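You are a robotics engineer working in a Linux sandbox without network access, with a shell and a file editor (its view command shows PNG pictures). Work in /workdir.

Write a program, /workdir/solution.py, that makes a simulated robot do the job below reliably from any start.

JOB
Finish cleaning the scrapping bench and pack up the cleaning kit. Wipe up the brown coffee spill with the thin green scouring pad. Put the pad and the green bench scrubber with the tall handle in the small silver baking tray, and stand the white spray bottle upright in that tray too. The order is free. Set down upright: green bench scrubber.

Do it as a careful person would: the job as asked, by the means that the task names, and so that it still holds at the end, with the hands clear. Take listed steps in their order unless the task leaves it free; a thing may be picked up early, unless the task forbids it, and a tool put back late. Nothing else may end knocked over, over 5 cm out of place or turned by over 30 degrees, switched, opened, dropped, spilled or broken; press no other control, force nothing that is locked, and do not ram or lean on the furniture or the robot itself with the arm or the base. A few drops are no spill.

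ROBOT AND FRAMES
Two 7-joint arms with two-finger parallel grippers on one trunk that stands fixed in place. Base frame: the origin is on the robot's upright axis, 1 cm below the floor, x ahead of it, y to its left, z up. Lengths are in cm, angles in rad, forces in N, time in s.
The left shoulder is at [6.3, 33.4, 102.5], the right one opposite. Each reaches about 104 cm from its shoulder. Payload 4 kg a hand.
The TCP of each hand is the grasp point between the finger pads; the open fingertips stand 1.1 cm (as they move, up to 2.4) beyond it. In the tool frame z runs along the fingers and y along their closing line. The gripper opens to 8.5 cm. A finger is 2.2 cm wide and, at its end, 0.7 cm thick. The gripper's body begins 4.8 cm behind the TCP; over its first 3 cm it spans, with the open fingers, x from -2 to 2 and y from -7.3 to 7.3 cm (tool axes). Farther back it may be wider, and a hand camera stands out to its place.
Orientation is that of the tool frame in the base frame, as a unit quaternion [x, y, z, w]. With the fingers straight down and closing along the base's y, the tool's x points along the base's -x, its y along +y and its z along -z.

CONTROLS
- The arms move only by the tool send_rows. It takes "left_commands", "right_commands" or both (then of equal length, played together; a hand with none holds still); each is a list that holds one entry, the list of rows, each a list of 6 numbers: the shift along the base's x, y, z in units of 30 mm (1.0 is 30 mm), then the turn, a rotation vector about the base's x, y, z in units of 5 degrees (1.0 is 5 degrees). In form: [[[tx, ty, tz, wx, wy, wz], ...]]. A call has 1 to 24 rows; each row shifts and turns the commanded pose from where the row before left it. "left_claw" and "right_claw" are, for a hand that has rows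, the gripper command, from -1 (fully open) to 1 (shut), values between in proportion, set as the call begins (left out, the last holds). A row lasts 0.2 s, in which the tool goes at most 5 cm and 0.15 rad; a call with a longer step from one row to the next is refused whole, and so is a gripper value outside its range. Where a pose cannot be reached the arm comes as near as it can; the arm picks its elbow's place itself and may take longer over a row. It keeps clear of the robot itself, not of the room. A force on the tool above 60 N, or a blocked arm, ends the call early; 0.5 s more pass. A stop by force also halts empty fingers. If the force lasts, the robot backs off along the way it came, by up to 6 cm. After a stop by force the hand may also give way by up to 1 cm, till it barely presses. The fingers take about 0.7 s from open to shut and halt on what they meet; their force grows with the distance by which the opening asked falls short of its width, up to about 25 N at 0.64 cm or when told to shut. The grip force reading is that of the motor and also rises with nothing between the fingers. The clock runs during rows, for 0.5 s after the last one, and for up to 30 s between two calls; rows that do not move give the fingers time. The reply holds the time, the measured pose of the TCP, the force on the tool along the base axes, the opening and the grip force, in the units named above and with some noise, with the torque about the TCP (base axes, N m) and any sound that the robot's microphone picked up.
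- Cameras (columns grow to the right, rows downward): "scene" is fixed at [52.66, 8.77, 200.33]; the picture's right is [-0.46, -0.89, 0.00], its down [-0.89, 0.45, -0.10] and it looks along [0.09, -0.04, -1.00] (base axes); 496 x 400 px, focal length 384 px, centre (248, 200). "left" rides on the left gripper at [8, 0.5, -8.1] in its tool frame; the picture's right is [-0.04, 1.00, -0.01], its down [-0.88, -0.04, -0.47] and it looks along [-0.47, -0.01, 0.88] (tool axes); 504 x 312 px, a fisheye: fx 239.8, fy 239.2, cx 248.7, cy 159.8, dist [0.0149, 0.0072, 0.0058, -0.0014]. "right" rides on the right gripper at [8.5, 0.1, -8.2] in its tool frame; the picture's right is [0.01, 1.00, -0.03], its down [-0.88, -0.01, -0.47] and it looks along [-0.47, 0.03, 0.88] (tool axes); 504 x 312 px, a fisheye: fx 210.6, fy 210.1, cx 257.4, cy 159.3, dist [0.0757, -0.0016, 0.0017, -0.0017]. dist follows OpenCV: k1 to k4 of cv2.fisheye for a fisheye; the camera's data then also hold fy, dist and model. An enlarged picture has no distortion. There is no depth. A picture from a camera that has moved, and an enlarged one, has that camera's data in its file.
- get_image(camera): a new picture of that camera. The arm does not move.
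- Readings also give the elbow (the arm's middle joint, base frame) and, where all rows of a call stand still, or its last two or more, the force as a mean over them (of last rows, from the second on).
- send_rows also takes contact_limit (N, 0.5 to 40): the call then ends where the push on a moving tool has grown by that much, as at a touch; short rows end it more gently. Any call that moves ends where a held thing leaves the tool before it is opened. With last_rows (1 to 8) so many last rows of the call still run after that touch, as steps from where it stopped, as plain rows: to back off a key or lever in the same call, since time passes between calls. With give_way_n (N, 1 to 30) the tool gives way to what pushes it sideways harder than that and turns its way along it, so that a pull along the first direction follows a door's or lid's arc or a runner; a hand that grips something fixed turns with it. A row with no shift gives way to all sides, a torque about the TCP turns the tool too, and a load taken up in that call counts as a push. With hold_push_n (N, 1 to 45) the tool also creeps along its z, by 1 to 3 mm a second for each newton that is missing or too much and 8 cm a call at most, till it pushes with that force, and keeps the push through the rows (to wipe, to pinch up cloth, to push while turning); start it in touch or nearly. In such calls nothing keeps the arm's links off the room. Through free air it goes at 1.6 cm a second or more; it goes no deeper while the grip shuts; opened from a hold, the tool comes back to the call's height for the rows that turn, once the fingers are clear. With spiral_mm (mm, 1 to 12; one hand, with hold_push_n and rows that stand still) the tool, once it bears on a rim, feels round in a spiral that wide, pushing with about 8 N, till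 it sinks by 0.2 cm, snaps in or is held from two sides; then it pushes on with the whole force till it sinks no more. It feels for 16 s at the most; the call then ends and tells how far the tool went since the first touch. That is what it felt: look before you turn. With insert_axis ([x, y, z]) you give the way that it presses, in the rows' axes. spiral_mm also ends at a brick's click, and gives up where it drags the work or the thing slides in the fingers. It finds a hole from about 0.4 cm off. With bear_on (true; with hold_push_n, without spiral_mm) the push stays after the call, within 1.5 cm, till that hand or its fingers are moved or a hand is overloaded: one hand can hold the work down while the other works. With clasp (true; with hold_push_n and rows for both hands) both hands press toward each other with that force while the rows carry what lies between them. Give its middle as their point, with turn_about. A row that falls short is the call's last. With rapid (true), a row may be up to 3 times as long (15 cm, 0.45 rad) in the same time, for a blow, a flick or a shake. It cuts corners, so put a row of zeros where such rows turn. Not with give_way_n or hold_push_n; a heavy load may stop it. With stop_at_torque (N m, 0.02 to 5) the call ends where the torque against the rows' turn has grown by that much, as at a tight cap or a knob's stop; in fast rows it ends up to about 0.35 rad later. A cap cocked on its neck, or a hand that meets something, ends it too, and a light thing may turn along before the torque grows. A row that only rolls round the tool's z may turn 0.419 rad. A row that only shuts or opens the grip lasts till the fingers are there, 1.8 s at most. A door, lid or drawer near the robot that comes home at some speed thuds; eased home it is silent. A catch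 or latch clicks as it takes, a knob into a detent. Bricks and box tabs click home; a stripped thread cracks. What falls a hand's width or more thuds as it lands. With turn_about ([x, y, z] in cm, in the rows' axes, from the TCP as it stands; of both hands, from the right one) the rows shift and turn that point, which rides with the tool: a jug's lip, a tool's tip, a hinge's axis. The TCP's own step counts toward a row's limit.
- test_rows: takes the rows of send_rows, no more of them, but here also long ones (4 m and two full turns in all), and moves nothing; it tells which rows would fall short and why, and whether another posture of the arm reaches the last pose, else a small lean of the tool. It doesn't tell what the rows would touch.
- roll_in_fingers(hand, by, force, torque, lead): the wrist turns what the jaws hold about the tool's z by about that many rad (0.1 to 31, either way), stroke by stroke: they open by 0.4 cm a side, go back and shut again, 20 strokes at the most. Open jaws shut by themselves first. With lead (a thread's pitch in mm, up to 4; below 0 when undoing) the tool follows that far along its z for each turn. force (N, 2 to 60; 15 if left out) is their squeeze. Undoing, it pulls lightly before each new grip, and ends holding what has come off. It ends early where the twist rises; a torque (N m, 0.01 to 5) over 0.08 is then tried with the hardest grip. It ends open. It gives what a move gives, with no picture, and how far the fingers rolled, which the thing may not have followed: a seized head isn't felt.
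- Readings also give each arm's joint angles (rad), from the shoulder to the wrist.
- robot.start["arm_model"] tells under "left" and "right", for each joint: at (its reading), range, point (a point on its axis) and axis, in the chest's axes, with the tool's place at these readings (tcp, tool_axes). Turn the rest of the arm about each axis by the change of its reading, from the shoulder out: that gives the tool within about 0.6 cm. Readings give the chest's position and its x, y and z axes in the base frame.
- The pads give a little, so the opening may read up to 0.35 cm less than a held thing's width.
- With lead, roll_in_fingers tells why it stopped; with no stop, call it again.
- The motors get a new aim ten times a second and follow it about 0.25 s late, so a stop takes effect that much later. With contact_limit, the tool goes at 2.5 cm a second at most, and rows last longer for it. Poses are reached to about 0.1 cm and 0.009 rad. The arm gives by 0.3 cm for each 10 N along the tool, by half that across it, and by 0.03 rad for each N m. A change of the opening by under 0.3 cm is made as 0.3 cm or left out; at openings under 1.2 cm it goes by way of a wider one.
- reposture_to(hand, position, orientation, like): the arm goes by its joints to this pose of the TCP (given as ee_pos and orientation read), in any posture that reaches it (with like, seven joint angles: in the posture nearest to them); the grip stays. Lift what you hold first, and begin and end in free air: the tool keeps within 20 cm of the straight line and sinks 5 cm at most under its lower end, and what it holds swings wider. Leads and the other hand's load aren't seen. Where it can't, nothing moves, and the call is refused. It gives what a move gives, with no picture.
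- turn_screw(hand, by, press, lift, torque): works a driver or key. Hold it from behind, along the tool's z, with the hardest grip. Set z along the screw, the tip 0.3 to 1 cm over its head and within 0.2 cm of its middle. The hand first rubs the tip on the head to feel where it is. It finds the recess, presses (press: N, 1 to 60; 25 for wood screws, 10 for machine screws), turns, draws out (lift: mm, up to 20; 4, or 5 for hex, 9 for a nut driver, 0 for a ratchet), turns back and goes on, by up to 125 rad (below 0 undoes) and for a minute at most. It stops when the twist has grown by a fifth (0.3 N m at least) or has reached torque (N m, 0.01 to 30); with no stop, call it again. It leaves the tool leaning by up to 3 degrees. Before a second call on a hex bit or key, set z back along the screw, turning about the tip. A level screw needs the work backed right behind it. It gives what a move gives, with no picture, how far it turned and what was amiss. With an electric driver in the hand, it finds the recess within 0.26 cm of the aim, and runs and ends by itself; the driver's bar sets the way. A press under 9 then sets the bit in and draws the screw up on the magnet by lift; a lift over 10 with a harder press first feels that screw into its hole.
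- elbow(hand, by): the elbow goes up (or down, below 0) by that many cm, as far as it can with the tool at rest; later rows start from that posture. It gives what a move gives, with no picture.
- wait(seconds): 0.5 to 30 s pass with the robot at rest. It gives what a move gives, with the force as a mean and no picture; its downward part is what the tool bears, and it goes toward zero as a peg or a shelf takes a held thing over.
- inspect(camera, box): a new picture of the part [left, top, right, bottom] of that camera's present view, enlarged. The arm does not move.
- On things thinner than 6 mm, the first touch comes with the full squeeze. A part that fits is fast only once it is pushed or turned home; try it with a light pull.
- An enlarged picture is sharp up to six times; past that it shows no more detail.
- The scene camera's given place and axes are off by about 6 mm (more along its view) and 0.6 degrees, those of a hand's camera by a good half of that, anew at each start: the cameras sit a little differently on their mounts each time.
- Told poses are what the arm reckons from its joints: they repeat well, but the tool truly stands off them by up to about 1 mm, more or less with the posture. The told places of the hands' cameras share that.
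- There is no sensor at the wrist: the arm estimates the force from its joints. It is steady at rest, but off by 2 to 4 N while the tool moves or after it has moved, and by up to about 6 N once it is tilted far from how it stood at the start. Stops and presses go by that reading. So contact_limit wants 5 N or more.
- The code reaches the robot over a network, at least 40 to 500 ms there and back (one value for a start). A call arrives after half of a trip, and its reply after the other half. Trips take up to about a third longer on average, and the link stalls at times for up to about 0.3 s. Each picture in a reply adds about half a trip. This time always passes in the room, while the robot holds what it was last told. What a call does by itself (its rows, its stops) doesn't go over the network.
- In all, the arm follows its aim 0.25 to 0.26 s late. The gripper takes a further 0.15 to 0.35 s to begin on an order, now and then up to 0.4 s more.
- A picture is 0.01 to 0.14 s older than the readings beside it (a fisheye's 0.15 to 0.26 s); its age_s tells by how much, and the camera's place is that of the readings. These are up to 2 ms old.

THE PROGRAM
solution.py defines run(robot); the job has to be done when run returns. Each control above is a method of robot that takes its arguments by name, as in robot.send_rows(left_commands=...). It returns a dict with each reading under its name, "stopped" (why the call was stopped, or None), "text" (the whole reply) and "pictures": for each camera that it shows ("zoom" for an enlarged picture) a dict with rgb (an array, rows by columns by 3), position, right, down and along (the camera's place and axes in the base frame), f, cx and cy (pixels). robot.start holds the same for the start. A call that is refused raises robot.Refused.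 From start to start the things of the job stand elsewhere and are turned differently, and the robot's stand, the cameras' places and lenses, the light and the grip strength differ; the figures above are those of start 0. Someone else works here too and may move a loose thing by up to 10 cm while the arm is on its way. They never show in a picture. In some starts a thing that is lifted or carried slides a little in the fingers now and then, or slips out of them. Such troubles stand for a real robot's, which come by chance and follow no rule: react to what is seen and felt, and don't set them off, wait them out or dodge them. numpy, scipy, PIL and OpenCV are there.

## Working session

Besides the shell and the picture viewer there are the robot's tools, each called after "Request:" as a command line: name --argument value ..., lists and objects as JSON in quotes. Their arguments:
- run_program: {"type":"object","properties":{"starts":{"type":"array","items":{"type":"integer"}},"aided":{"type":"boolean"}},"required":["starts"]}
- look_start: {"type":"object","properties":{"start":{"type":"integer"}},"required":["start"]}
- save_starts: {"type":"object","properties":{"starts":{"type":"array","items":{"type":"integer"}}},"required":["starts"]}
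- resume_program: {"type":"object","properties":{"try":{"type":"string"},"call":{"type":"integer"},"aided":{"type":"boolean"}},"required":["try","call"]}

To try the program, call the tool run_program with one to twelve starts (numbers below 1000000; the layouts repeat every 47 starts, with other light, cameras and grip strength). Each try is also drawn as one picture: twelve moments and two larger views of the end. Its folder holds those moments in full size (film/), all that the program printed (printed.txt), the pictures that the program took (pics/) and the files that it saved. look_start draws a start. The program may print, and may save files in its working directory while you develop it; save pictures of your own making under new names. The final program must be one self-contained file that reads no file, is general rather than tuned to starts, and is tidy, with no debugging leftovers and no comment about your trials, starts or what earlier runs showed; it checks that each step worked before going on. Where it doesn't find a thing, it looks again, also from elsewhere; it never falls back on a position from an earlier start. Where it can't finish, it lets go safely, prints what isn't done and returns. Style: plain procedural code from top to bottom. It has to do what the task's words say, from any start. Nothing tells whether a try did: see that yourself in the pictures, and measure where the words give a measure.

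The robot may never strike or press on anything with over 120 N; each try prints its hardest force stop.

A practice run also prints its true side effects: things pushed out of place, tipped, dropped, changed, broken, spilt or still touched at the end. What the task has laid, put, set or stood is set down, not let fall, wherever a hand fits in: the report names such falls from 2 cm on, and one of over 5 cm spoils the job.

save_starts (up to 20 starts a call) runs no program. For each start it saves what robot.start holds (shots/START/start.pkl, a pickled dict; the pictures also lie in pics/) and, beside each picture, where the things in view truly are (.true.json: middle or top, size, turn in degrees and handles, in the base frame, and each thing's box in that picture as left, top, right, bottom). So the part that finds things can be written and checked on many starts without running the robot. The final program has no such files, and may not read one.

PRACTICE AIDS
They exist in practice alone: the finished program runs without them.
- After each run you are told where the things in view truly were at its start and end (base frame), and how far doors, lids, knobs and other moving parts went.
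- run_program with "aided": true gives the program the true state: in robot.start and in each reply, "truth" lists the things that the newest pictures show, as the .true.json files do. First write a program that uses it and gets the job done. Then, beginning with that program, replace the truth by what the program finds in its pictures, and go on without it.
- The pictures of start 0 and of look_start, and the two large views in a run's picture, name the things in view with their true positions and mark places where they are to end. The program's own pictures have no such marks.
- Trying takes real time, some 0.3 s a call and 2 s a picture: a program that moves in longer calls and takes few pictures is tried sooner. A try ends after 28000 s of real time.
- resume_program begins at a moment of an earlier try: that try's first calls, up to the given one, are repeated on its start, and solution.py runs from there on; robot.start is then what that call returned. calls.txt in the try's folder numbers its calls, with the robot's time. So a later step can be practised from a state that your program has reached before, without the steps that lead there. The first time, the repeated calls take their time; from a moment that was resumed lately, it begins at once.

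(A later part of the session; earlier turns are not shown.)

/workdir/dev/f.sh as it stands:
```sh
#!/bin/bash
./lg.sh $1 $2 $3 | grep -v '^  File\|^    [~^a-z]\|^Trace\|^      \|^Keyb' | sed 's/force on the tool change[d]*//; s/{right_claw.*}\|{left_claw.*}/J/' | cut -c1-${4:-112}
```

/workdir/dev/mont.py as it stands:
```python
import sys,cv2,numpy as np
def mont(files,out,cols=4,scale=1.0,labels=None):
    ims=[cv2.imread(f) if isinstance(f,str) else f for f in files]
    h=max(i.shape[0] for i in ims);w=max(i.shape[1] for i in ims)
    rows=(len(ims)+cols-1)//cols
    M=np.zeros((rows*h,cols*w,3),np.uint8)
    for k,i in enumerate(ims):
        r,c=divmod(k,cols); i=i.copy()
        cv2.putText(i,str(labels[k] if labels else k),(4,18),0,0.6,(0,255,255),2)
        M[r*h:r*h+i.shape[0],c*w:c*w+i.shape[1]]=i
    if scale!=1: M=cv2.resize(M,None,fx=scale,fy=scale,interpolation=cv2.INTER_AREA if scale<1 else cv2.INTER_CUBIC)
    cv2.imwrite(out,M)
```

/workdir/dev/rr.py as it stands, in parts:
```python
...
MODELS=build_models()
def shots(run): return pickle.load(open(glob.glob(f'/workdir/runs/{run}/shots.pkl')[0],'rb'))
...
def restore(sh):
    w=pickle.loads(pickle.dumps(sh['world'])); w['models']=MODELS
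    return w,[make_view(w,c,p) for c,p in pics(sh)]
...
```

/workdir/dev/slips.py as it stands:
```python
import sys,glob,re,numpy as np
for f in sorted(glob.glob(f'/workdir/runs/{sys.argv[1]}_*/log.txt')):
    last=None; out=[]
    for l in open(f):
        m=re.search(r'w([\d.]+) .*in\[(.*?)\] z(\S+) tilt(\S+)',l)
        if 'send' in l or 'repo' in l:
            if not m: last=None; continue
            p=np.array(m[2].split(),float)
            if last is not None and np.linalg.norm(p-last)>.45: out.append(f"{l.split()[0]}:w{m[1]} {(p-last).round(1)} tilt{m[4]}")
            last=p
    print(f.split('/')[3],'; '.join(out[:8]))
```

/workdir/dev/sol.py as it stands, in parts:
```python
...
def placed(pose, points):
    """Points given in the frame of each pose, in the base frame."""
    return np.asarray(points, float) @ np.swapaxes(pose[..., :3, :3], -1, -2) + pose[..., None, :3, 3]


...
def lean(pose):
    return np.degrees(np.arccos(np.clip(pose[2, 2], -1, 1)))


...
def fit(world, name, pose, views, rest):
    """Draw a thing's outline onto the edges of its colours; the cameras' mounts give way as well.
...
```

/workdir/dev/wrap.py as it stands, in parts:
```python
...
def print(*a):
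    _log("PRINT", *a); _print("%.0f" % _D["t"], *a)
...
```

```bash
cd /workdir/dev && cat mock.py; cat rr.py; ls /workdir/runs | tail -20
```

```text
"""Kinematic stand-in for the robot with true poses in place of the cameras."""
import sys,glob,time,pickle,traceback
open('/workdir/dev/sol.py','w').write(''.join(open(f).read() for f in sorted(glob.glob('/workdir/dev/src/*.py'))))
import sol as S, util as U, numpy as np
from sol import *
np.set_printoptions(suppress=True,precision=1,linewidth=200)
MODELS=build_models(); S.build_model=lambda p:next(MODELS[n] for n in PARTS if PARTS[n] is p)
HANDLE_HOLD=HANDLE_TOP-5.2*HANDLE_AXIS
def layout(i):
    try: L=pickle.load(open('layouts.pkl','rb'))
    except Exception: L={}
    if i not in L:
        s,T=U.shot(i); w=first_world(s); w['setup'][18]=z=T['tray']['foot_top_z'][0]
        for n in FEET: T[n].setdefault('foot_top_z',[z,0]); w['poses'][n]=on_bench(w,spot_of(U.truepose(T,n)))
        v=[make_view(w,c,s['pictures'][c]) for c in CAMERAS]; locate_bench(w,v); sp=find_spill(w,v[:1])
        if sp is None or len(sp)<20: sp=find_spill(w,v)
        L[i]=(w['poses'],sp,z); pickle.dump(L,open('layouts.pkl','wb'))
    return L[i]
class Robot:
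    class Refused(Exception): pass
    def __init__(s,i,jit=0):
        s.start,_=U.shot(i); s.r={k:v for k,v in s.start.items() if k!='pictures'}; s.r['stopped']=None
        P,s.spill,s.z=layout(i); s.P=dict(P); s.arms={h:read_arm(s.start,h) for h in HANDS}; s.held=None; s.log=[]; s.pics=0; s.worst={}
        if jit:
            g=np.random.default_rng(jit*100+i)
            for n in PARTS:
                for _ in range(99):
                    sp=spot_of(s.P[n])+g.uniform(3,10)*heading(g.uniform(0,360))+g.uniform(-180,180)*UP; d=offsets_from(P['bench'],sp)[0]
                    if min(foot_gap(n,sp,o,spot_of(s.P[o])) for o in FEET if o!=n)>2 and 10<d<58-extent(n,sp,spot_of(P['bench'])[2]) and length((s.spill-sp)[:,:2]).min()>10 and min(length((sp-a['shoulder'])[:2]) for a in s.arms.values())<97:
                        s.P[n]=frame([*sp[:2],s.z],turn('z',sp[2])); break
    def put(s,h,q):
        old=frame(s.r[h+'_ee_pos'],Rotation.from_quat(s.r[h+'_orientation']).as_matrix()); T=chain(s.arms[h],q)[2]; w=min(s.r[h+'_width'],8.5)
        s.r.update({h+'_joint angles':q,h+'_ee_pos':T[:3,3],h+'_orientation':Rotation.from_matrix(T[:3,:3]).as_quat()})
        if s.held and s.held[0]==h: s.P[s.held[1]]=T@s.held[2]
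        elif s.onpad(old,w) and s.onpad(T,w):
            a=spot_of(s.P['pad']); b=spot_of(T@np.linalg.inv(old)@s.P['pad']); d=b-a; d[2]=wrap(d[2]); b=a+d*(.93,.93,.75 if w>6 else .5)
            s.P['pad']=frame([*b[:2],s.P['pad'][2,3]],turn('z',b[2])); s.spill=s.spill[(np.abs(offsets_from(s.P['pad'],s.spill))>(7,4.5)).any(1)]; s.dragged=getattr(s,'dragged',0)+length(d[:2])
            g=min(foot_gap('pad',b,o,spot_of(s.P[o])) for o in FEET if o!='pad'); s.worst['slide']=min(s.worst.get('slide',9),g)
        c,r=balls(s.arms[h],q,w)
        if s.held and s.held[0]==h and s.held[1] in TALL and s.P[s.held[1]][2,3]>s.z+1.5: s.worst['tq']=min(s.worst.get('tq',9),1+spare_torque(s.arms[h],q,WEIGHTS[s.held[1]]))
        if s.held and s.held[0]==h: k=placed(s.P[s.held[1]],MODELS[s.held[1]]['points'][::5]); c=np.vstack([c,k]); r=np.r_[r,np.zeros(len(k))]
        for n in TALL:
            if (s.held and s.held[1]==n) or length(np.cross(placed(s.P[n],[HANDLE_HOLD if n=='scrubber' else (0,0,18.3)])[0]-T[:3,3],T[:3,2]))<2: continue
            l=placed(np.linalg.inv(s.P[n]),c); g=min((length(np.maximum(np.maximum(lo-l,l-hi),0))-r).min() for lo,hi in np.array(BOXES[n])); s.worst[n[:3]]=min(s.worst.get(n[:3],9),g)
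    def onpad(s,T,w):
        m,ins=fingers_on_pad(s.P['pad'],T[None],w); return T[2,2]<-.4 and ins[0]>-.3 and m[0,2]<s.P['pad'][2,3]+1.0
    def send_rows(s,contact_limit=None,**kw):
        h='left' if 'left_commands' in kw else 'right'; s.r=dict(s.r,stopped=None); s.r['t']+=.7
        T=frame(s.r[h+'_ee_pos'],Rotation.from_quat(s.r[h+'_orientation']).as_matrix())
        if h+'_claw' in kw:
            w=(1-kw[h+'_claw'])*4.25; s.r['t']+=.8
            if w<.1:
                for n,p,ww in (('pad',(6.5,0,.45),.47),('pad',(-6.5,0,.45),.47),('scrubber',HANDLE_HOLD,2.2),('bottle',(0,0,18.3),3)):
                    if length(placed(s.P[n],[p])[0]-T[:3,3])<2.2: s.held=(h,n,np.linalg.inv(T)@s.P[n]); w=ww; g=np.linalg.inv(s.held[2]); s.log.append(f'{n[:3]}:{h[0]}'+('%d'%abs(bearing(g[:3,2])) if n=='bottle' else ''))
            elif s.held and s.held[0]==h:
                n=s.held[1]; s.held=None; sp=spot_of(s.P[n])
                if n=='pad': e=np.sign(-s.P[n][2,0]); sp[:2]=(placed(s.P[n],[(7.5*e,0,0)])[0]-7.5*e*heading(sp[2]))[:2]
                s.P[n]=frame([*sp[:2],s.z+.35*over_tray({'poses':s.P},s.P[n])],turn('z',sp[2]))
            s.r[h+'_width']=w
        for row in np.array(kw[h+'_commands'][0]):
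            if length(row[:3])*3>5 or np.radians(length(row[3:])*5)>.15: raise s.Refused('long row')
            T=frame(T[:3,3]+3*row[:3],Rotation.from_rotvec(np.radians(5*row[3:])).as_matrix()@T[:3,:3]); s.r['t']+=.2
            q,miss=settle(s.arms[h],np.array(s.r[h+'_joint angles']),T,3)
            if miss>.3 or (q<s.arms[h]['range'][:,0]).any() or (q>s.arms[h]['range'][:,1]).any(): s.worst['LIMIT']=0
            s.put(h,q)
            if contact_limit and row[2]<0 and (s.onpad(T,s.r[h+'_width']) if not s.held else s.held[1]!='pad' and s.P[s.held[1]][2,3]<s.z+.35): s.r['stopped']='force'; break
        return s.r
    def reposture_to(s,hand,position,orientation,like):
        s.r=dict(s.r,stopped=None); q=np.array(s.r[hand+'_joint angles']); d=np.abs(like-q).max(); s.r['t']+=.8+2.9*d
        for j in np.linspace(q,like,int(d*25)+2): s.put(hand,j)
        return s.r
def trial(i,jit=0,verbose=False):
    R=Robot(i,jit); S.RANDOM=np.random.default_rng(0); keep={k:getattr(S,k) for k in ('locate_bench','find_spill','brownness')}
    def tv(robot,world,cameras=CAMERAS): R.pics+=len(cameras); world['setup'][18]=R.z; R.w=world; return []
    def loc(w,n,v):
        if w['load'].get('name')==n: return ll(w,v)
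        w['poses'][n]=R.P[n]; return True
    def ll(w,v): l=w['load']; w['poses'][l['name']]=tool_now(w,l['hand'])@np.linalg.inv(l['grip']); return True
    S.take_views=tv; S.locate=loc; S.locate_load=ll; S.locate_bench=lambda w,v:w['poses'].update(bench=R.P['bench']); S.find_spill=lambda w,v:R.spill; S.close_up=lambda *a:[]
    S.brownness=lambda w,v,c:(np.array([len(R.spill) and length(R.spill-x).min()<.1 for x in c],float),np.ones(len(c),bool))
    S.print=lambda *a:(R.log.append(' '.join(map(str,a))[:4 if a[0][:4]=='Done' else 60]),verbose and traceback.print_exc())
    t=time.process_time()
    try: S.run(R)
    except Exception: traceback.print_exc()
    for k,v in keep.items(): setattr(S,k,v)
    w={'poses':R.P}; gap=min([wall_gaps(w,n,spot_of(R.P[n])).min() for n in PARTS]+[foot_gap(a,spot_of(R.P[a]),b,spot_of(R.P[b])) for a in PARTS for b in PARTS if a<b])
    print(f"{i}/{jit} t{R.r['t']:.0f} cpu{time.process_time()-t:.0f} pics{R.pics} drag{getattr(R,'dragged',0):.0f} gap{gap:.1f}",' '.join(f'{k}{v:.1f}' for k,v in R.worst.items() if v<1.2),'|',' '.join(R.log[:9]),flush=True)
    return R
if __name__=='__main__':
    for jit in eval(sys.argv[2]) if len(sys.argv)>2 else [0]:
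        for i in eval(sys.argv[1]): trial(i,jit,len(sys.argv)>3)
def draw(w,P=None,k=3):
    P=P or w['poses']; im=np.full((int(125*k),int(190*k),3),255,np.uint8); px=lambda p:np.round(np.stack([(75-p[...,1])*k,(120-p[...,0])*k],-1)).astype(np.int32)
    for n in P:
        for lo,hi in BOXES[n]: cv2.polylines(im,[px(placed(P[n],[(lo[0],lo[1],0),(hi[0],lo[1],0),(hi[0],hi[1],0),(lo[0],hi[1],0)]))],True,{'pad':(0,120,0),'scrubber':(0,200,150),'bottle':(200,100,0)}.get(n,(90,90,90)))
    for h in HANDS:
        for c,r in zip(*balls_now(w,h)): cv2.circle(im,tuple(int(x) for x in px(c)),int(r*k),(200,200,255))
        cv2.circle(im,tuple(int(x) for x in px(w['arms'][h]['shoulder'])),80*k,(0,0,255))
    return im
"""Helpers to replay perception on a run's logged views."""
import pickle,glob,cv2,numpy as np
open('/workdir/dev/sol.py','w').write(''.join(open(f).read() for f in sorted(glob.glob('/workdir/dev/src/*.py'))))
import sol as S
from sol import *
from mont import mont
np.set_printoptions(suppress=True,precision=2,linewidth=200)
MODELS=build_models()
def shots(run): return pickle.load(open(glob.glob(f'/workdir/runs/{run}/shots.pkl')[0],'rb'))
def pics(sh): return [(c,{**p,'rgb':cv2.imdecode(p['rgb'],1)}) for c,p in sh['pics']]
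def restore(sh):
    w=pickle.loads(pickle.dumps(sh['world'])); w['models']=MODELS
    return w,[make_view(w,c,p) for c,p in pics(sh)]
def show(shs,out='/tmp/v.png',h=312):
    rows=[np.hstack([cv2.resize(p['rgb'][:,:,::-1],(int(p['rgb'].shape[1]*h/p['rgb'].shape[0]),h)) for c,p in pics(sh)]) for sh in shs]
    W=max(r.shape[1] for r in rows); cv2.imwrite(out,np.vstack([np.pad(r,((0,0),(0,W-r.shape[1]),(0,0))) for r in rows]))
import util as U
def overlay(w,views,name,pose,colour='white',size=260):
    out=[]
    for v in views:
        eye=eye_of(v,w['setup']); p={**v['lens'],'position':eye[:3,3],'right':eye[:3,0],'down':eye[:3,1],'along':eye[:3,2]}
        pts,nrm,miss,sharp=outline_misses(w,name,pose,v,eye,.4); uv=U.project(p,placed(pose,MODELS[name]['points'])); c=np.clip((uv.min(0)+uv.max(0))/2,0,500); r=min(np.ptp(uv,axis=0).max()*.65,170); k=size/2/r
        M=np.array([[k,0,size/2-k*(c[0]-.5)],[0,k,size/2-k*(c[1]-.5)]]); a=cv2.warpAffine(p['rgb'][:,:,::-1],M,(size,size),flags=cv2.INTER_CUBIC); b=cv2.cvtColor((cv2.warpAffine(v['maps'][colour].astype(np.float32),M,(size,size)).clip(0,1)*255).astype(np.uint8),cv2.COLOR_GRAY2BGR)
        ag=sharp/(1+(miss/.24)**2)
        for q,g in zip(U.project(p,pts) if len(pts) else [],ag): cv2.circle(b,tuple(int(x) for x in (q-c)*k+size/2),1,(0,int(255*g),int(255*(1-g))),-1)
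        cv2.putText(b,'%.2f %d'%(ag.sum()/max(len(ag),1),len(ag)),(3,14),0,.5,(0,255,255)); out+=[a,b]
    return np.hstack(out+[out[0]*0]*(6-len(out)))
def survey_world(i):
    d,s,T=U.survey(i); keep=S.build_model; S.build_model=lambda p:None; w=first_world(s); S.build_model=keep; w['models']=MODELS; w['readings']=d['readings']
    return w,[make_view(w,c,d['pics'][c]) for c in CAMERAS],T
def tpose(T,n):
    T[n].setdefault('foot_top_z',[T[n]['centre'][2]-{'pad':.45,'tray':1,'scrubber':10.3,'bottle':13.5}[n],0]); return U.truepose(T,n)
def perr(T,n,p):
    tp=tpose(T,n); return np.array([*(p-tp)[:2,3],wrap(spot_of(p)[2]-spot_of(tp)[2],180 if n in('pad','tray') else 360)])
def proj(w,v,pts):
    eye=eye_of(v,w['setup']); return U.project({**v['lens'],'position':eye[:3,3],'right':eye[:3,0],'down':eye[:3,1],'along':eye[:3,2]},np.array(pts,float))
def trayshow(w,views,poses,size=330):
    out=[]
    for v in views:
        cs=[proj(w,v,placed(p,[(15,11,1.8),(-15,11,1.8),(-15,-11,1.8),(15,-11,1.8)])) for p in poses]; uv=cs[0]
        c=np.clip((uv.min(0)+uv.max(0))/2,0,500); r=min(np.ptp(uv,axis=0).max()*.6,200); k=size/2/r
        M=np.array([[k,0,size/2-k*(c[0]-.5)],[0,k,size/2-k*(c[1]-.5)]]); a=cv2.warpAffine(v['lens']['rgb'][:,:,::-1],M,(size,size),flags=cv2.INTER_CUBIC)
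        for uv,col in zip(cs,((0,0,255),(255,0,0))):
            for q in uv: cv2.circle(a,tuple(int(x) for x in (q-c)*k+size/2),2,col,-1)
        out.append(a)
    return np.hstack(out+[out[0]*0]*(3-len(out)))
015_start10
015_start12
015_start14
015_start17
015_start21
015_start24
015_start26
015_start28
015_start4
015_start5
016_start10
017_start28
018_start11
018_start13
018_start2
018_start3
018_start6
018_start7
018_start8
018_start9
```

```bash
cd /workdir/dev && ./f.sh 018_start9 0 9999 | head -150
```

```text
1 repo r 50 -41 129 
2 repo l 71 42 140 
3 repo l 52 36 129 
3 survey
    #0 pad m0.71 [58.6 -0.6 -5.9] err [0.2 -0.4 -0.6] yaw 0.1 
    #0 bottle m0.54 [91.2 25.9 -72.4] err [0.1 -0.8 0.1] yaw 0.6 
6 take_hold
7 send l 1 [51.5 35.5 129.4] F[-1 -3 -1] w6.05 J
8 repo l 48 24 121 
9 repo l 65 19 124 
10 repo l 78 23 110 
    #1 bottle m0.60 [91.3 26.6 -72.7] err [0.2 -0.0 0.0] yaw 0.3 
14 send l 6 [85.5 25.6 109.7] F[-0 -3 -1] w6.05
    #2 bottle m0.59 [91.3 26.6 -71.5] err [0.2 -0.1 0.0] yaw 1.5 
17 send l 4 [90.3 26.4 109.7] F[0 -1 -1] w6.05
    #3 bottle m0.55 [91.3 26.6 -72.5] err [0.2 -0.1 0.0] yaw 0.5 
20 send l 1 [90.3 26.5 109.8] F[-1 -1 -0] w3.56 J
21 send l 7 [90.3 26.4 114.3] F[2 -3 -8] w3.08 in[-5.4 -0.2 0.8] z17.4 tilt0
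22 send l 6 [87.8 16.3 114.2] F[0 -2 -7] w3.08 in[-5.3 -0.3 0.8] z17.3 tilt0
23 send l 6 [87.8 16.3 113.0] F[1 -2 -10] w3.08 in[-5.1 -0.2 2.3] z15.9 tilt5
24 send l 1 [87.8 16.2 113.2] F[0 -1 -2] w4.93 J in[-7.4 -0.8 3.4] z13.6 tilt5
25 send l 3 [83.2 17.2 114.9] F[-1 -2 -8] w4.99 in[-8.0 0.4 3.0] z14.9 tilt14
26 send l 1 [83.3 17.2 115.0] F[-0 -2 -2] w3.56 J in[-8.2 1.4 3.6] z14.6 tilt16
26 PRINT Trouble: test drop bottle
26 set_down
    #4 bottle m0.59 [81.1 12.6 -83.8] err [0.2 -0.0 0.0] yaw 0.2 lean 14.4/16
30 send l 7 [83.5 14.8 118.5] F[-2 -3 -8] w3.56 in[-8.2 1.4 3.6] z17.9 tilt2
    #5 bottle m0.55 [84.7 14.3 -88.0] err [0.1 -0.0 0.2] yaw -2.0 lean 0.5/2
34 send l 10 [84.6 -0.7 118.3] F[-1 -3 -8] w3.56 in[-8.1 1.4 3.7] z17.8 tilt1
    #6 bottle m0.54 [85.6 -1.3 -118.3] err [0.2 0.1 0.0] yaw -0.3 lean 1.1/1
38 send l 1 [84.7 -0.3 118.4] F[-1 -4 -7] w3.56 in[-8.2 1.4 3.7] z17.8 tilt2
39 send l 5 [84.6 -0.6 115.2] F[-2 -4 -7] w3.56 in[-8.1 1.4 3.6] z14.7 tilt2
40 send l 10 [84.6 -0.5 114.0] F[-2 -3 -4] w3.56 {cl: 5} STOP9  in[-8.1 1.5 3.5] z13.5 tilt2
40 let_go left
41 MOVED bottle [0.3 0.6 0.0] 3
41 send l 1 [84.6 -0.5 113.9] F[-2 -2 -4] w5.17 J
42 MOVED bottle [-7.7 7.1 2.6] 7
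42 send l 9 [77.5 6.2 116.5] F[-2 -2 -8] w5.17
43 MOVED bottle [0.3 -0.3 0.0] 5
    #7 bottle m0.65 [77.0 6.0 -122.6] err [-0.1 0.0 0.0] yaw 0.4 lean 4.4/4
45 MOVED bottle [-13.9 71.5 10.5] 13
45 repo l 65 76 126 
46 MOVED bottle [-61.1 11.9 14.9] 23
46 repo l 6 87 140 
47 MOVED bottle [46.8 -48.6 -24.0] 6
47 repo l 49 41 118 
48 MOVED bottle [2.2 -6.5 11.3] 9
48 repo l 52 36 129 
48 survey
    #8 pad m0.70 [58.7 -0.1 -5.7] err [0.3 0.1 0.1] yaw 0.3 
    #8 bottle NOT FOUND m0.15 [77.0 6.0 -122.6] err [25.9 -28.3 -12.8] yaw 23.4 lean 4.4/9
    #8 bottle NOT FOUND m0.28 [77.0 6.0 -122.6] err [25.9 -28.3 -12.8] yaw 23.4 lean 4.4/9
52 MOVED bottle [-5.3 -5.1 -12.3] 21
52 repo l 48 30 117 
53 MOVED bottle [5.2 -7.1 3.3] 13
53 repo l 52 23 121 
54 MOVED bottle [10.1 -2.9 2.1] 10
54 repo l 62 20 123 
55 repo r 48 -55 110 
56 repo r 51 -69 114 
57 repo r 62 -57 126 
58 repo r 58 -27 122 
    #9 pad m0.72 [58.7 -0.2 -5.4] err [0.3 0.0 0.2] yaw 0.6 
    #9 bottle NOT FOUND m0.17 [77.0 6.0 -122.6] err [15.9 -13.2 -6.0] yaw 20.4 lean 4.4/9
    #9 bottle NOT FOUND m0.23 [77.0 6.0 -122.6] err [15.9 -13.2 -6.0] yaw 20.4 lean 4.4/9
62 MOVED bottle [3.0 -6.4 0.6] 11
62 repo l 64 14 123 stopped (left hand): the held thing left the tool; the comma
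62 PRINT Trouble: the left arm was stopped on its way
63 MOVED bottle [-5.0 -5.4 -5.4] 10
63 repo l 59 8 118 
64 MOVED bottle [-2.7 -9.2 4.7] 20
64 repo l 57 0 122 
65 MOVED bottle [2.2 1.7 -1.9] 13
65 repo l 60 0 121 
65 survey
    #10 pad m0.47 [58.6 -0.2 -5.5] err [0.2 -0.0 0.2] yaw 0.5 
    #10 bottle NOT FOUND m0.28 [77.0 6.0 -122.6] err [18.5 6.1 -4.1] yaw -10.6 lean 4.4/13
    #10 bottle NOT FOUND m0.27 [77.0 6.0 -122.6] err [18.5 6.1 -4.1] yaw -10.6 lean 4.4/13
69 MOVED bottle [7.5 12.1 1.2] 20
69 repo l 64 8 123 stopped (left hand): the held thing left the tool; the comma
69 PRINT Trouble: the left arm was stopped on its way
70 MOVED bottle [1.5 13.7 -1.9] 28
70 repo l 65 20 120 
71 MOVED bottle [0.1 -7.7 0.2] 37
71 repo l 62 14 119 
72 MOVED bottle [-3.1 3.1 1.5] 14
72 repo l 62 20 123 
72 survey
    #11 pad m0.71 [58.8 -0.2 -5.4] err [0.4 -0.0 0.1] yaw 0.6 
    #11 bottle NOT FOUND m0.24 [77.0 6.0 -122.6] err [12.5 -14.9 -5.0] yaw 38.4 lean 4.4/14
    #11 bottle NOT FOUND m0.26 [77.0 6.0 -122.6] err [12.5 -14.9 -5.0] yaw 38.4 lean 4.4/14
    #12 pad m0.72 [58.7 -0.2 -5.4] err [0.3 -0.0 0.2] yaw 0.6 
    #12 bottle NOT FOUND m0.20 [77.0 6.0 -122.6] err [12.5 -14.9 -5.1] yaw 38.4 lean 4.4/14
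    #12 bottle NOT FOUND m0.27 [77.0 6.0 -122.6] err [12.5 -14.9 -5.1] yaw 38.4 lean 4.4/14
79 MOVED bottle [2.5 14.5 -5.2] 15
79 repo l 65 32 117 
80 MOVED bottle [-2.4 5.7 4.5] 14
80 repo l 64 37 122 
81 MOVED bottle [-4.6 -37.7 -1.2] 14
81 repo l 59 0 121 
    #13 pad m0.62 [58.7 -0.3 -5.5] err [0.3 -0.1 0.2] yaw 0.5 
    #13 bottle NOT FOUND m0.19 [77.0 6.0 -122.6] err [17.0 2.6 -3.2] yaw 8.4 lean 4.4/14
    #13 bottle NOT FOUND m0.22 [77.0 6.0 -122.6] err [17.0 2.6 -3.2] yaw 8.4 lean 4.4/14
85 MOVED bottle [26.6 31.0 -16.1] 93
85 repo l 67 34 122 stopped (left hand): the held thing left the tool; the comma
85 PRINT Trouble: the left arm was stopped on its way
86 MOVED tray [-0.4 -0.5 0.0] 0
86 MOVED bottle [-0.5 -1.1 -0.6] 91
86 repo l 62 22 123 
87 repo l 51 19 122 
88 repo l 45 36 130 
88 survey
    #14 pad m0.67 [58.7 -0.2 -5.4] err [0.3 0.0 0.1] yaw 0.6 
    #14 bottle NOT FOUND m0.08 [77.0 6.0 -122.6] err [-9.1 -27.3 13.5] yaw 7.4 lean 4.4/91
91 stand_up
91 take_hold
92 send l 1 [44.6 35.6 130.0] F[-2 -3 -0] w6.05 J
93 repo l 48 65 121 
94 repo l 50 73 116 
95 repo l 76 64 117 
96 repo l 84 26 105 
    #15 bottle m0.60 [77.0 41.9 -130.2] err [0.2 0.0 0.4] yaw -0.2 lean 90.7/91
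100 send l 6 [88.0 28.4 99.2] F[0 -2 -2] w6.05
    #16 bottle m0.63 [77.2 42.3 -131.1] err [0.3 0.3 -0.3] yaw -1.1 lean 89.5/91
103 send l 4 [90.8 29.5 95.2] F[-2 -3 5] w6.12
    #17 bottle m0.53 [77.9 43.0 -134.2] err [0.5 0.5 -1.1] yaw -4.2 lean 83.6/91
106 send l 7 [83.5 26.4 104.8] F[-1 -2 0] w6.05
106 PRINT Trouble: the bottle is not where it was
107 repo l 65 54 112 
108 repo l 54 52 124 
109 repo l 45 36 130 
109 survey
    #18 pad m0.69 [58.7 -0.2 -5.5] err [0.3 0.0 0.1] yaw 0.5 
113 stand_up
113 take_hold
114 repo l 54 43 123 
115 repo l 69 37 112 
116 repo l 84 26 105 
    #19 bottle m0.59 [77.0 41.9 -130.2] err [0.2 0.0 0.3] yaw -0.2 lean 90.7/91
120 send l 6 [88.0 28.3 99.2] F[1 -2 -1] w6.05
    #20 bottle m0.62 [77.2 42.4 -131.2] err [0.3 0.3 -0.4] yaw -1.2 lean 89.3/91
123 send l 4 [83.5 26.0 105.4] F[1 -1 -1] w6.05
123 PRINT Trouble: the bottle is not where it was
124 repo l 73 34 114 
125 repo l 55 26 120 
126 repo l 45 36 130 
126 survey
    #21 pad m0.68 [58.8 -0.1 -5.4] err [0.4 0.1 0.1] yaw 0.6 
129 stand_up
129 take_hold
```

```bash
cd /workdir/dev && grep -n "PRINT" ../runs/015_start21/log.txt | head -3; python slips.py 015 | head -30; n=$(grep -m1 "slipped" ../runs/015_start21/log.txt | awk '{print $1}'); ./f.sh 015_start21 $((n-16)) $((n+12)) 150
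```

```text
112:  73  129.2 PRINT Trouble: the bottle slipped out of the fingers
160: 110  229.2 PRINT Trouble: not found: bottle
202: 142  312.3 PRINT Trouble: not found: bottle
015_start0 
015_start1 165:w2.95 [-1.   0.  -0.5] tilt1; 169:w2.92 [ 0.   0.  -1.3] tilt2
015_start10 
015_start12 
015_start14 
015_start17 
015_start21 73:w0.00 [-5.5 -3.2  2.6] tilt18
015_start24 155:w3.12 [-0.5 -0.1  0.3] tilt1; 164:w3.25 [-2.1  0.3 -1.9] tilt11
015_start26 111:w3.01 [-0.5  0.1 -0.1] tilt2
015_start28 93:w0.48 [0.1 0.  0.6] tilt50; 133:w2.41 [-5.4  0.  -4.3] tilt14
015_start4 
015_start5 
57 repo r 42 2 144 
58 repo r 70 -16 112 
    #10 bottle m0.69 [83.2 -21.4 119.9] err [-0.1 -0.1 0.3] yaw -0.1 
62 send r 6 [77.7 -19.1 112.1] F[1 -0 -2] w8.48
    #11 bottle m0.68 [83.1 -21.3 120.4] err [-0.2 -0.1 0.2] yaw 0.4 
65 send r 4 [82.2 -20.9 112.1] F[2 -2 -2] w8.48
    #12 bottle m0.66 [83.1 -21.3 120.4] err [-0.2 -0.1 0.2] yaw 0.4 
68 send r 1 [82.2 -20.9 112.1] F[2 -1 0] w3.04 J
69 send r 7 [82.3 -21.1 116.4] F[3 -1 -11] w3.04 in[-5.9 0.2 1.5] z17.6 tilt0
69 set_down
    #13 bottle m0.58 [83.9 -22.6 120.0] err [-0.0 -0.5 0.0] yaw 0.0 lean 3.5/0
73 send r 9 [87.2 -28.8 117.8] F[1 -1 -1] w0.00 STOP8 held thing left the tool; in[-11.4 -3.0 4.1] z13.5 tilt18
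73 PRINT Trouble: the bottle slipped out of the fingers
73 let_go right
74 send r 1 [87.3 -28.7 116.7] F[2 -2 -0] w1.49 J
75 send r 1 [87.3 -28.7 116.7] F[2 -2 -0] w8.51 J
76 send r 7 [77.7 -25.6 117.4] F[3 -2 -3] w8.51
77 repo r 50 -69 136 
78 repo r 50 -62 110 
79 repo r 50 -38 129 
79 survey
    #14 pad m0.70 [104.5 3.5 93.7] err [-0.0 0.0 0.2] yaw -0.3 
    #14 bottle NOT FOUND m0.13 [83.9 -22.6 120.0] err [-19.1 -4.9 15.0] yaw -34.0 lean 3.5/91
83 repo r 58 -28 127 
84 repo l 51 30 128 
```

```bash
cd /workdir/dev && cat > t12.py <<'E'
from rr import *
import sys
for run in ('018_start9','018_start13','018_start7'):
    sh=shots(run)
    for k,s in enumerate(sh):
        w0=s['world']; T=s['truth'].get('bottle')
        if 'bottle' not in w0['poses'] or w0['load'] or lean(w0['poses']['bottle'])<60 or not T or T.get('tilt',0)<60: continue
        w,v=restore(s); known=w['poses']['bottle']; pts=MODELS['bottle']['points']
        def rest(p): return fit(w,'bottle',p,v,p[2,3]-placed(p,pts)[:,2].min())
        def d(f): 
            p=f['pose']; return 'm%.2f e%.0f c%s neck%s lean%.0f roll%.0f'%(f['match'],f['evidence'],(placed(p,[(-.3,0,13.5)])[0]-T['centre']).round(1),(placed(p,[(0,0,18.8)])[0]-placed(known,[(0,0,18.8)])[0]).round(1),lean(p),np.degrees(np.arcsin(p[2,0])))
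        f=fit(w,'bottle',known,v,None)
        print(run[-2:],k,len(v),'free',d(f),'| rest',d(rest(known)))
        if k>26: break
E
python t12.py
```

```text
t9 15 3 free m0.60 e147 c[0.2 0.  0.3] neck[-0.1  0.1  0. ] lean91 roll2 | rest m0.59 e146 c[0.2 0.  0.3] neck[-0.1  0.1 -0. ] lean91 roll2
t9 16 2 free m0.63 e84 c[ 0.3  0.3 -0.3] neck[ 0.1  0.2 -0.6] lean89 roll1 | rest m0.62 e80 c[0.1 0.1 0.2] neck[-0.1  0.1 -0.2] lean91 roll2
t9 17 2 free m0.53 e53 c[ 0.5  0.5 -1.1] neck[-0.   0.1 -0.2] lean84 roll0 | rest m0.56 e55 c[0.1 0.3 0.1] neck[-0.3 -0.   0.4] lean89 roll1
t9 18 3 free m0.60 e175 c[ 0.3 -0.1  0.3] neck[ 0.1 -0.4  0.8] lean91 roll1 | rest m0.39 e57 c[-0.3 -0.8  1.5] neck[-0.9 -1.4  2.6] lean84 roll0
t9 19 3 free m0.58 e134 c[0.2 0.  0.3] neck[-0.1  0.1  0. ] lean91 roll3 | rest m0.59 e139 c[0.2 0.1 0.2] neck[-0.1  0.2 -0.1] lean91 roll1
t9 20 2 free m0.62 e81 c[ 0.3  0.3 -0.3] neck[ 0.   0.2 -0.6] lean90 roll1 | rest m0.60 e73 c[0.1 0.1 0.2] neck[-0.1  0.1 -0.2] lean91 roll3
t9 21 3 free m0.61 e179 c[ 0.3 -0.1  0.4] neck[ 0.1 -0.4  0.6] lean91 roll2 | rest m0.57 e159 c[ 0.2 -0.1  0.4] neck[-0.1 -0.4  0.7] lean89 roll1
t9 22 3 free m0.58 e138 c[0.2 0.  0.3] neck[-0.1  0.1 -0. ] lean91 roll2 | rest m0.57 e136 c[0.2 0.1 0.2] neck[-0.1  0.2 -0.1] lean91 roll2
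t9 23 2 free m0.63 e83 c[ 0.3  0.3 -0.3] neck[ 0.1  0.2 -0.6] lean89 roll1 | rest m0.60 e75 c[0.1 0.1 0.2] neck[-0.1  0.1 -0.2] lean91 roll2
t9 24 2 free m0.51 e50 c[ 0.5  0.5 -1.1] neck[-0.   0.1 -0.2] lean84 roll1 | rest m0.55 e56 c[0.1 0.3 0.1] neck[-0.2 -0.   0.4] lean89 roll1
t9 25 3 free m0.59 e172 c[ 0.3 -0.1  0.4] neck[ 0.1 -0.4  0.8] lean91 roll2 | rest m0.40 e60 c[-0.3 -0.7  1.5] neck[-0.9 -1.4  2.5] lean84 roll1
t9 26 3 free m0.57 e133 c[ 0.2 -0.   0.3] neck[-0.1  0.1 -0.1] lean91 roll3 | rest m0.56 e130 c[0.2 0.  0.3] neck[-0.1  0.2 -0.2] lean91 roll2
t9 27 2 free m0.62 e82 c[ 0.3  0.3 -0.4] neck[ 0.1  0.2 -0.6] lean89 roll1 | rest m0.61 e78 c[0.1 0.1 0.2] neck[-0.1  0.1 -0.2] lean91 roll3
13 5 3 free m0.65 e119 c[-0.1  0.2  0.6] neck[ 0.4 -0.   0. ] lean91 roll-2 | rest m0.60 e105 c[-0.1  0.1  0.4] neck[ 0.4 -0.1 -0.1] lean90 roll-5
13 6 3 free m0.70 e202 c[-0.1  0.1  0.2] neck[-0.1 -0.1 -0.4] lean90 roll-3 | rest m0.67 e194 c[-0.1  0.2  0.1] neck[-0.  -0.1 -0.6] lean91 roll-2
13 7 2 free m0.72 e120 c[-0.1  0.1  0.2] neck[ 0. -0.  0.] lean90 roll-2 | rest m0.73 e120 c[-0.1  0.1  0.2] neck[-0.  -0.   0.1] lean90 roll-3
13 8 2 free m0.73 e104 c[-0.1  0.1  0.4] neck[-0.4  0.2  0.2] lean91 roll3 | rest m0.71 e100 c[-0.2  0.1  0.3] neck[-0.4  0.1  0.1] lean90 roll-2
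13 9 3 free m0.65 e129 c[-0.2 -0.1  0.4] neck[-0.1 -0.1 -0.1] lean91 roll2 | rest m0.65 e130 c[-0.1 -0.1  0.2] neck[-0.1 -0.2 -0.2] lean91 roll3
13 10 3 free m0.70 e209 c[-0.1 -0.   0.2] neck[ 0.1  0.  -0.1] lean90 roll1 | rest m0.68 e198 c[-0.  -0.   0.1] neck[ 0.2  0.  -0.3] lean91 roll2
13 11 2 free m0.74 e128 c[-0.  -0.   0.2] neck[ 0.  0. -0.] lean90 roll2 | rest m0.73 e126 c[-0.  -0.   0.2] neck[ 0. -0. -0.] lean90 roll1
13 12 2 free m0.72 e113 c[-0.2  0.1  0.4] neck[ 0.4 -0.1  0.1] lean91 roll2 | rest m0.72 e112 c[-0.1  0.   0.3] neck[ 0.4 -0.2  0.1] lean90 roll2
13 13 3 free m0.70 e142 c[-0.2 -0.1  0.4] neck[-0.4 -0.1 -0. ] lean91 roll2 | rest m0.68 e135 c[-0.2 -0.1  0.2] neck[-0.3 -0.2 -0.3] lean91 roll2
13 14 3 free m0.70 e209 c[-0.1 -0.   0.2] neck[ 0.1  0.  -0.1] lean90 roll1 | rest m0.70 e208 c[-0.1 -0.   0.1] neck[ 0.2  0.  -0.3] lean91 roll2
13 15 2 free m0.68 e107 c[-0.1  0.   0.1] neck[ 0.  0. -0.] lean89 roll-3 | rest m0.69 e104 c[-0.1  0.   0.2] neck[ 0.   0.1 -0. ] lean90 roll1
13 16 2 free m0.68 e91 c[-0.1  0.   0.2] neck[-0. -0.  0.] lean89 roll-1 | rest m0.69 e92 c[-0.1  0.1  0.3] neck[0.  0.1 0.2] lean89 roll-3
```

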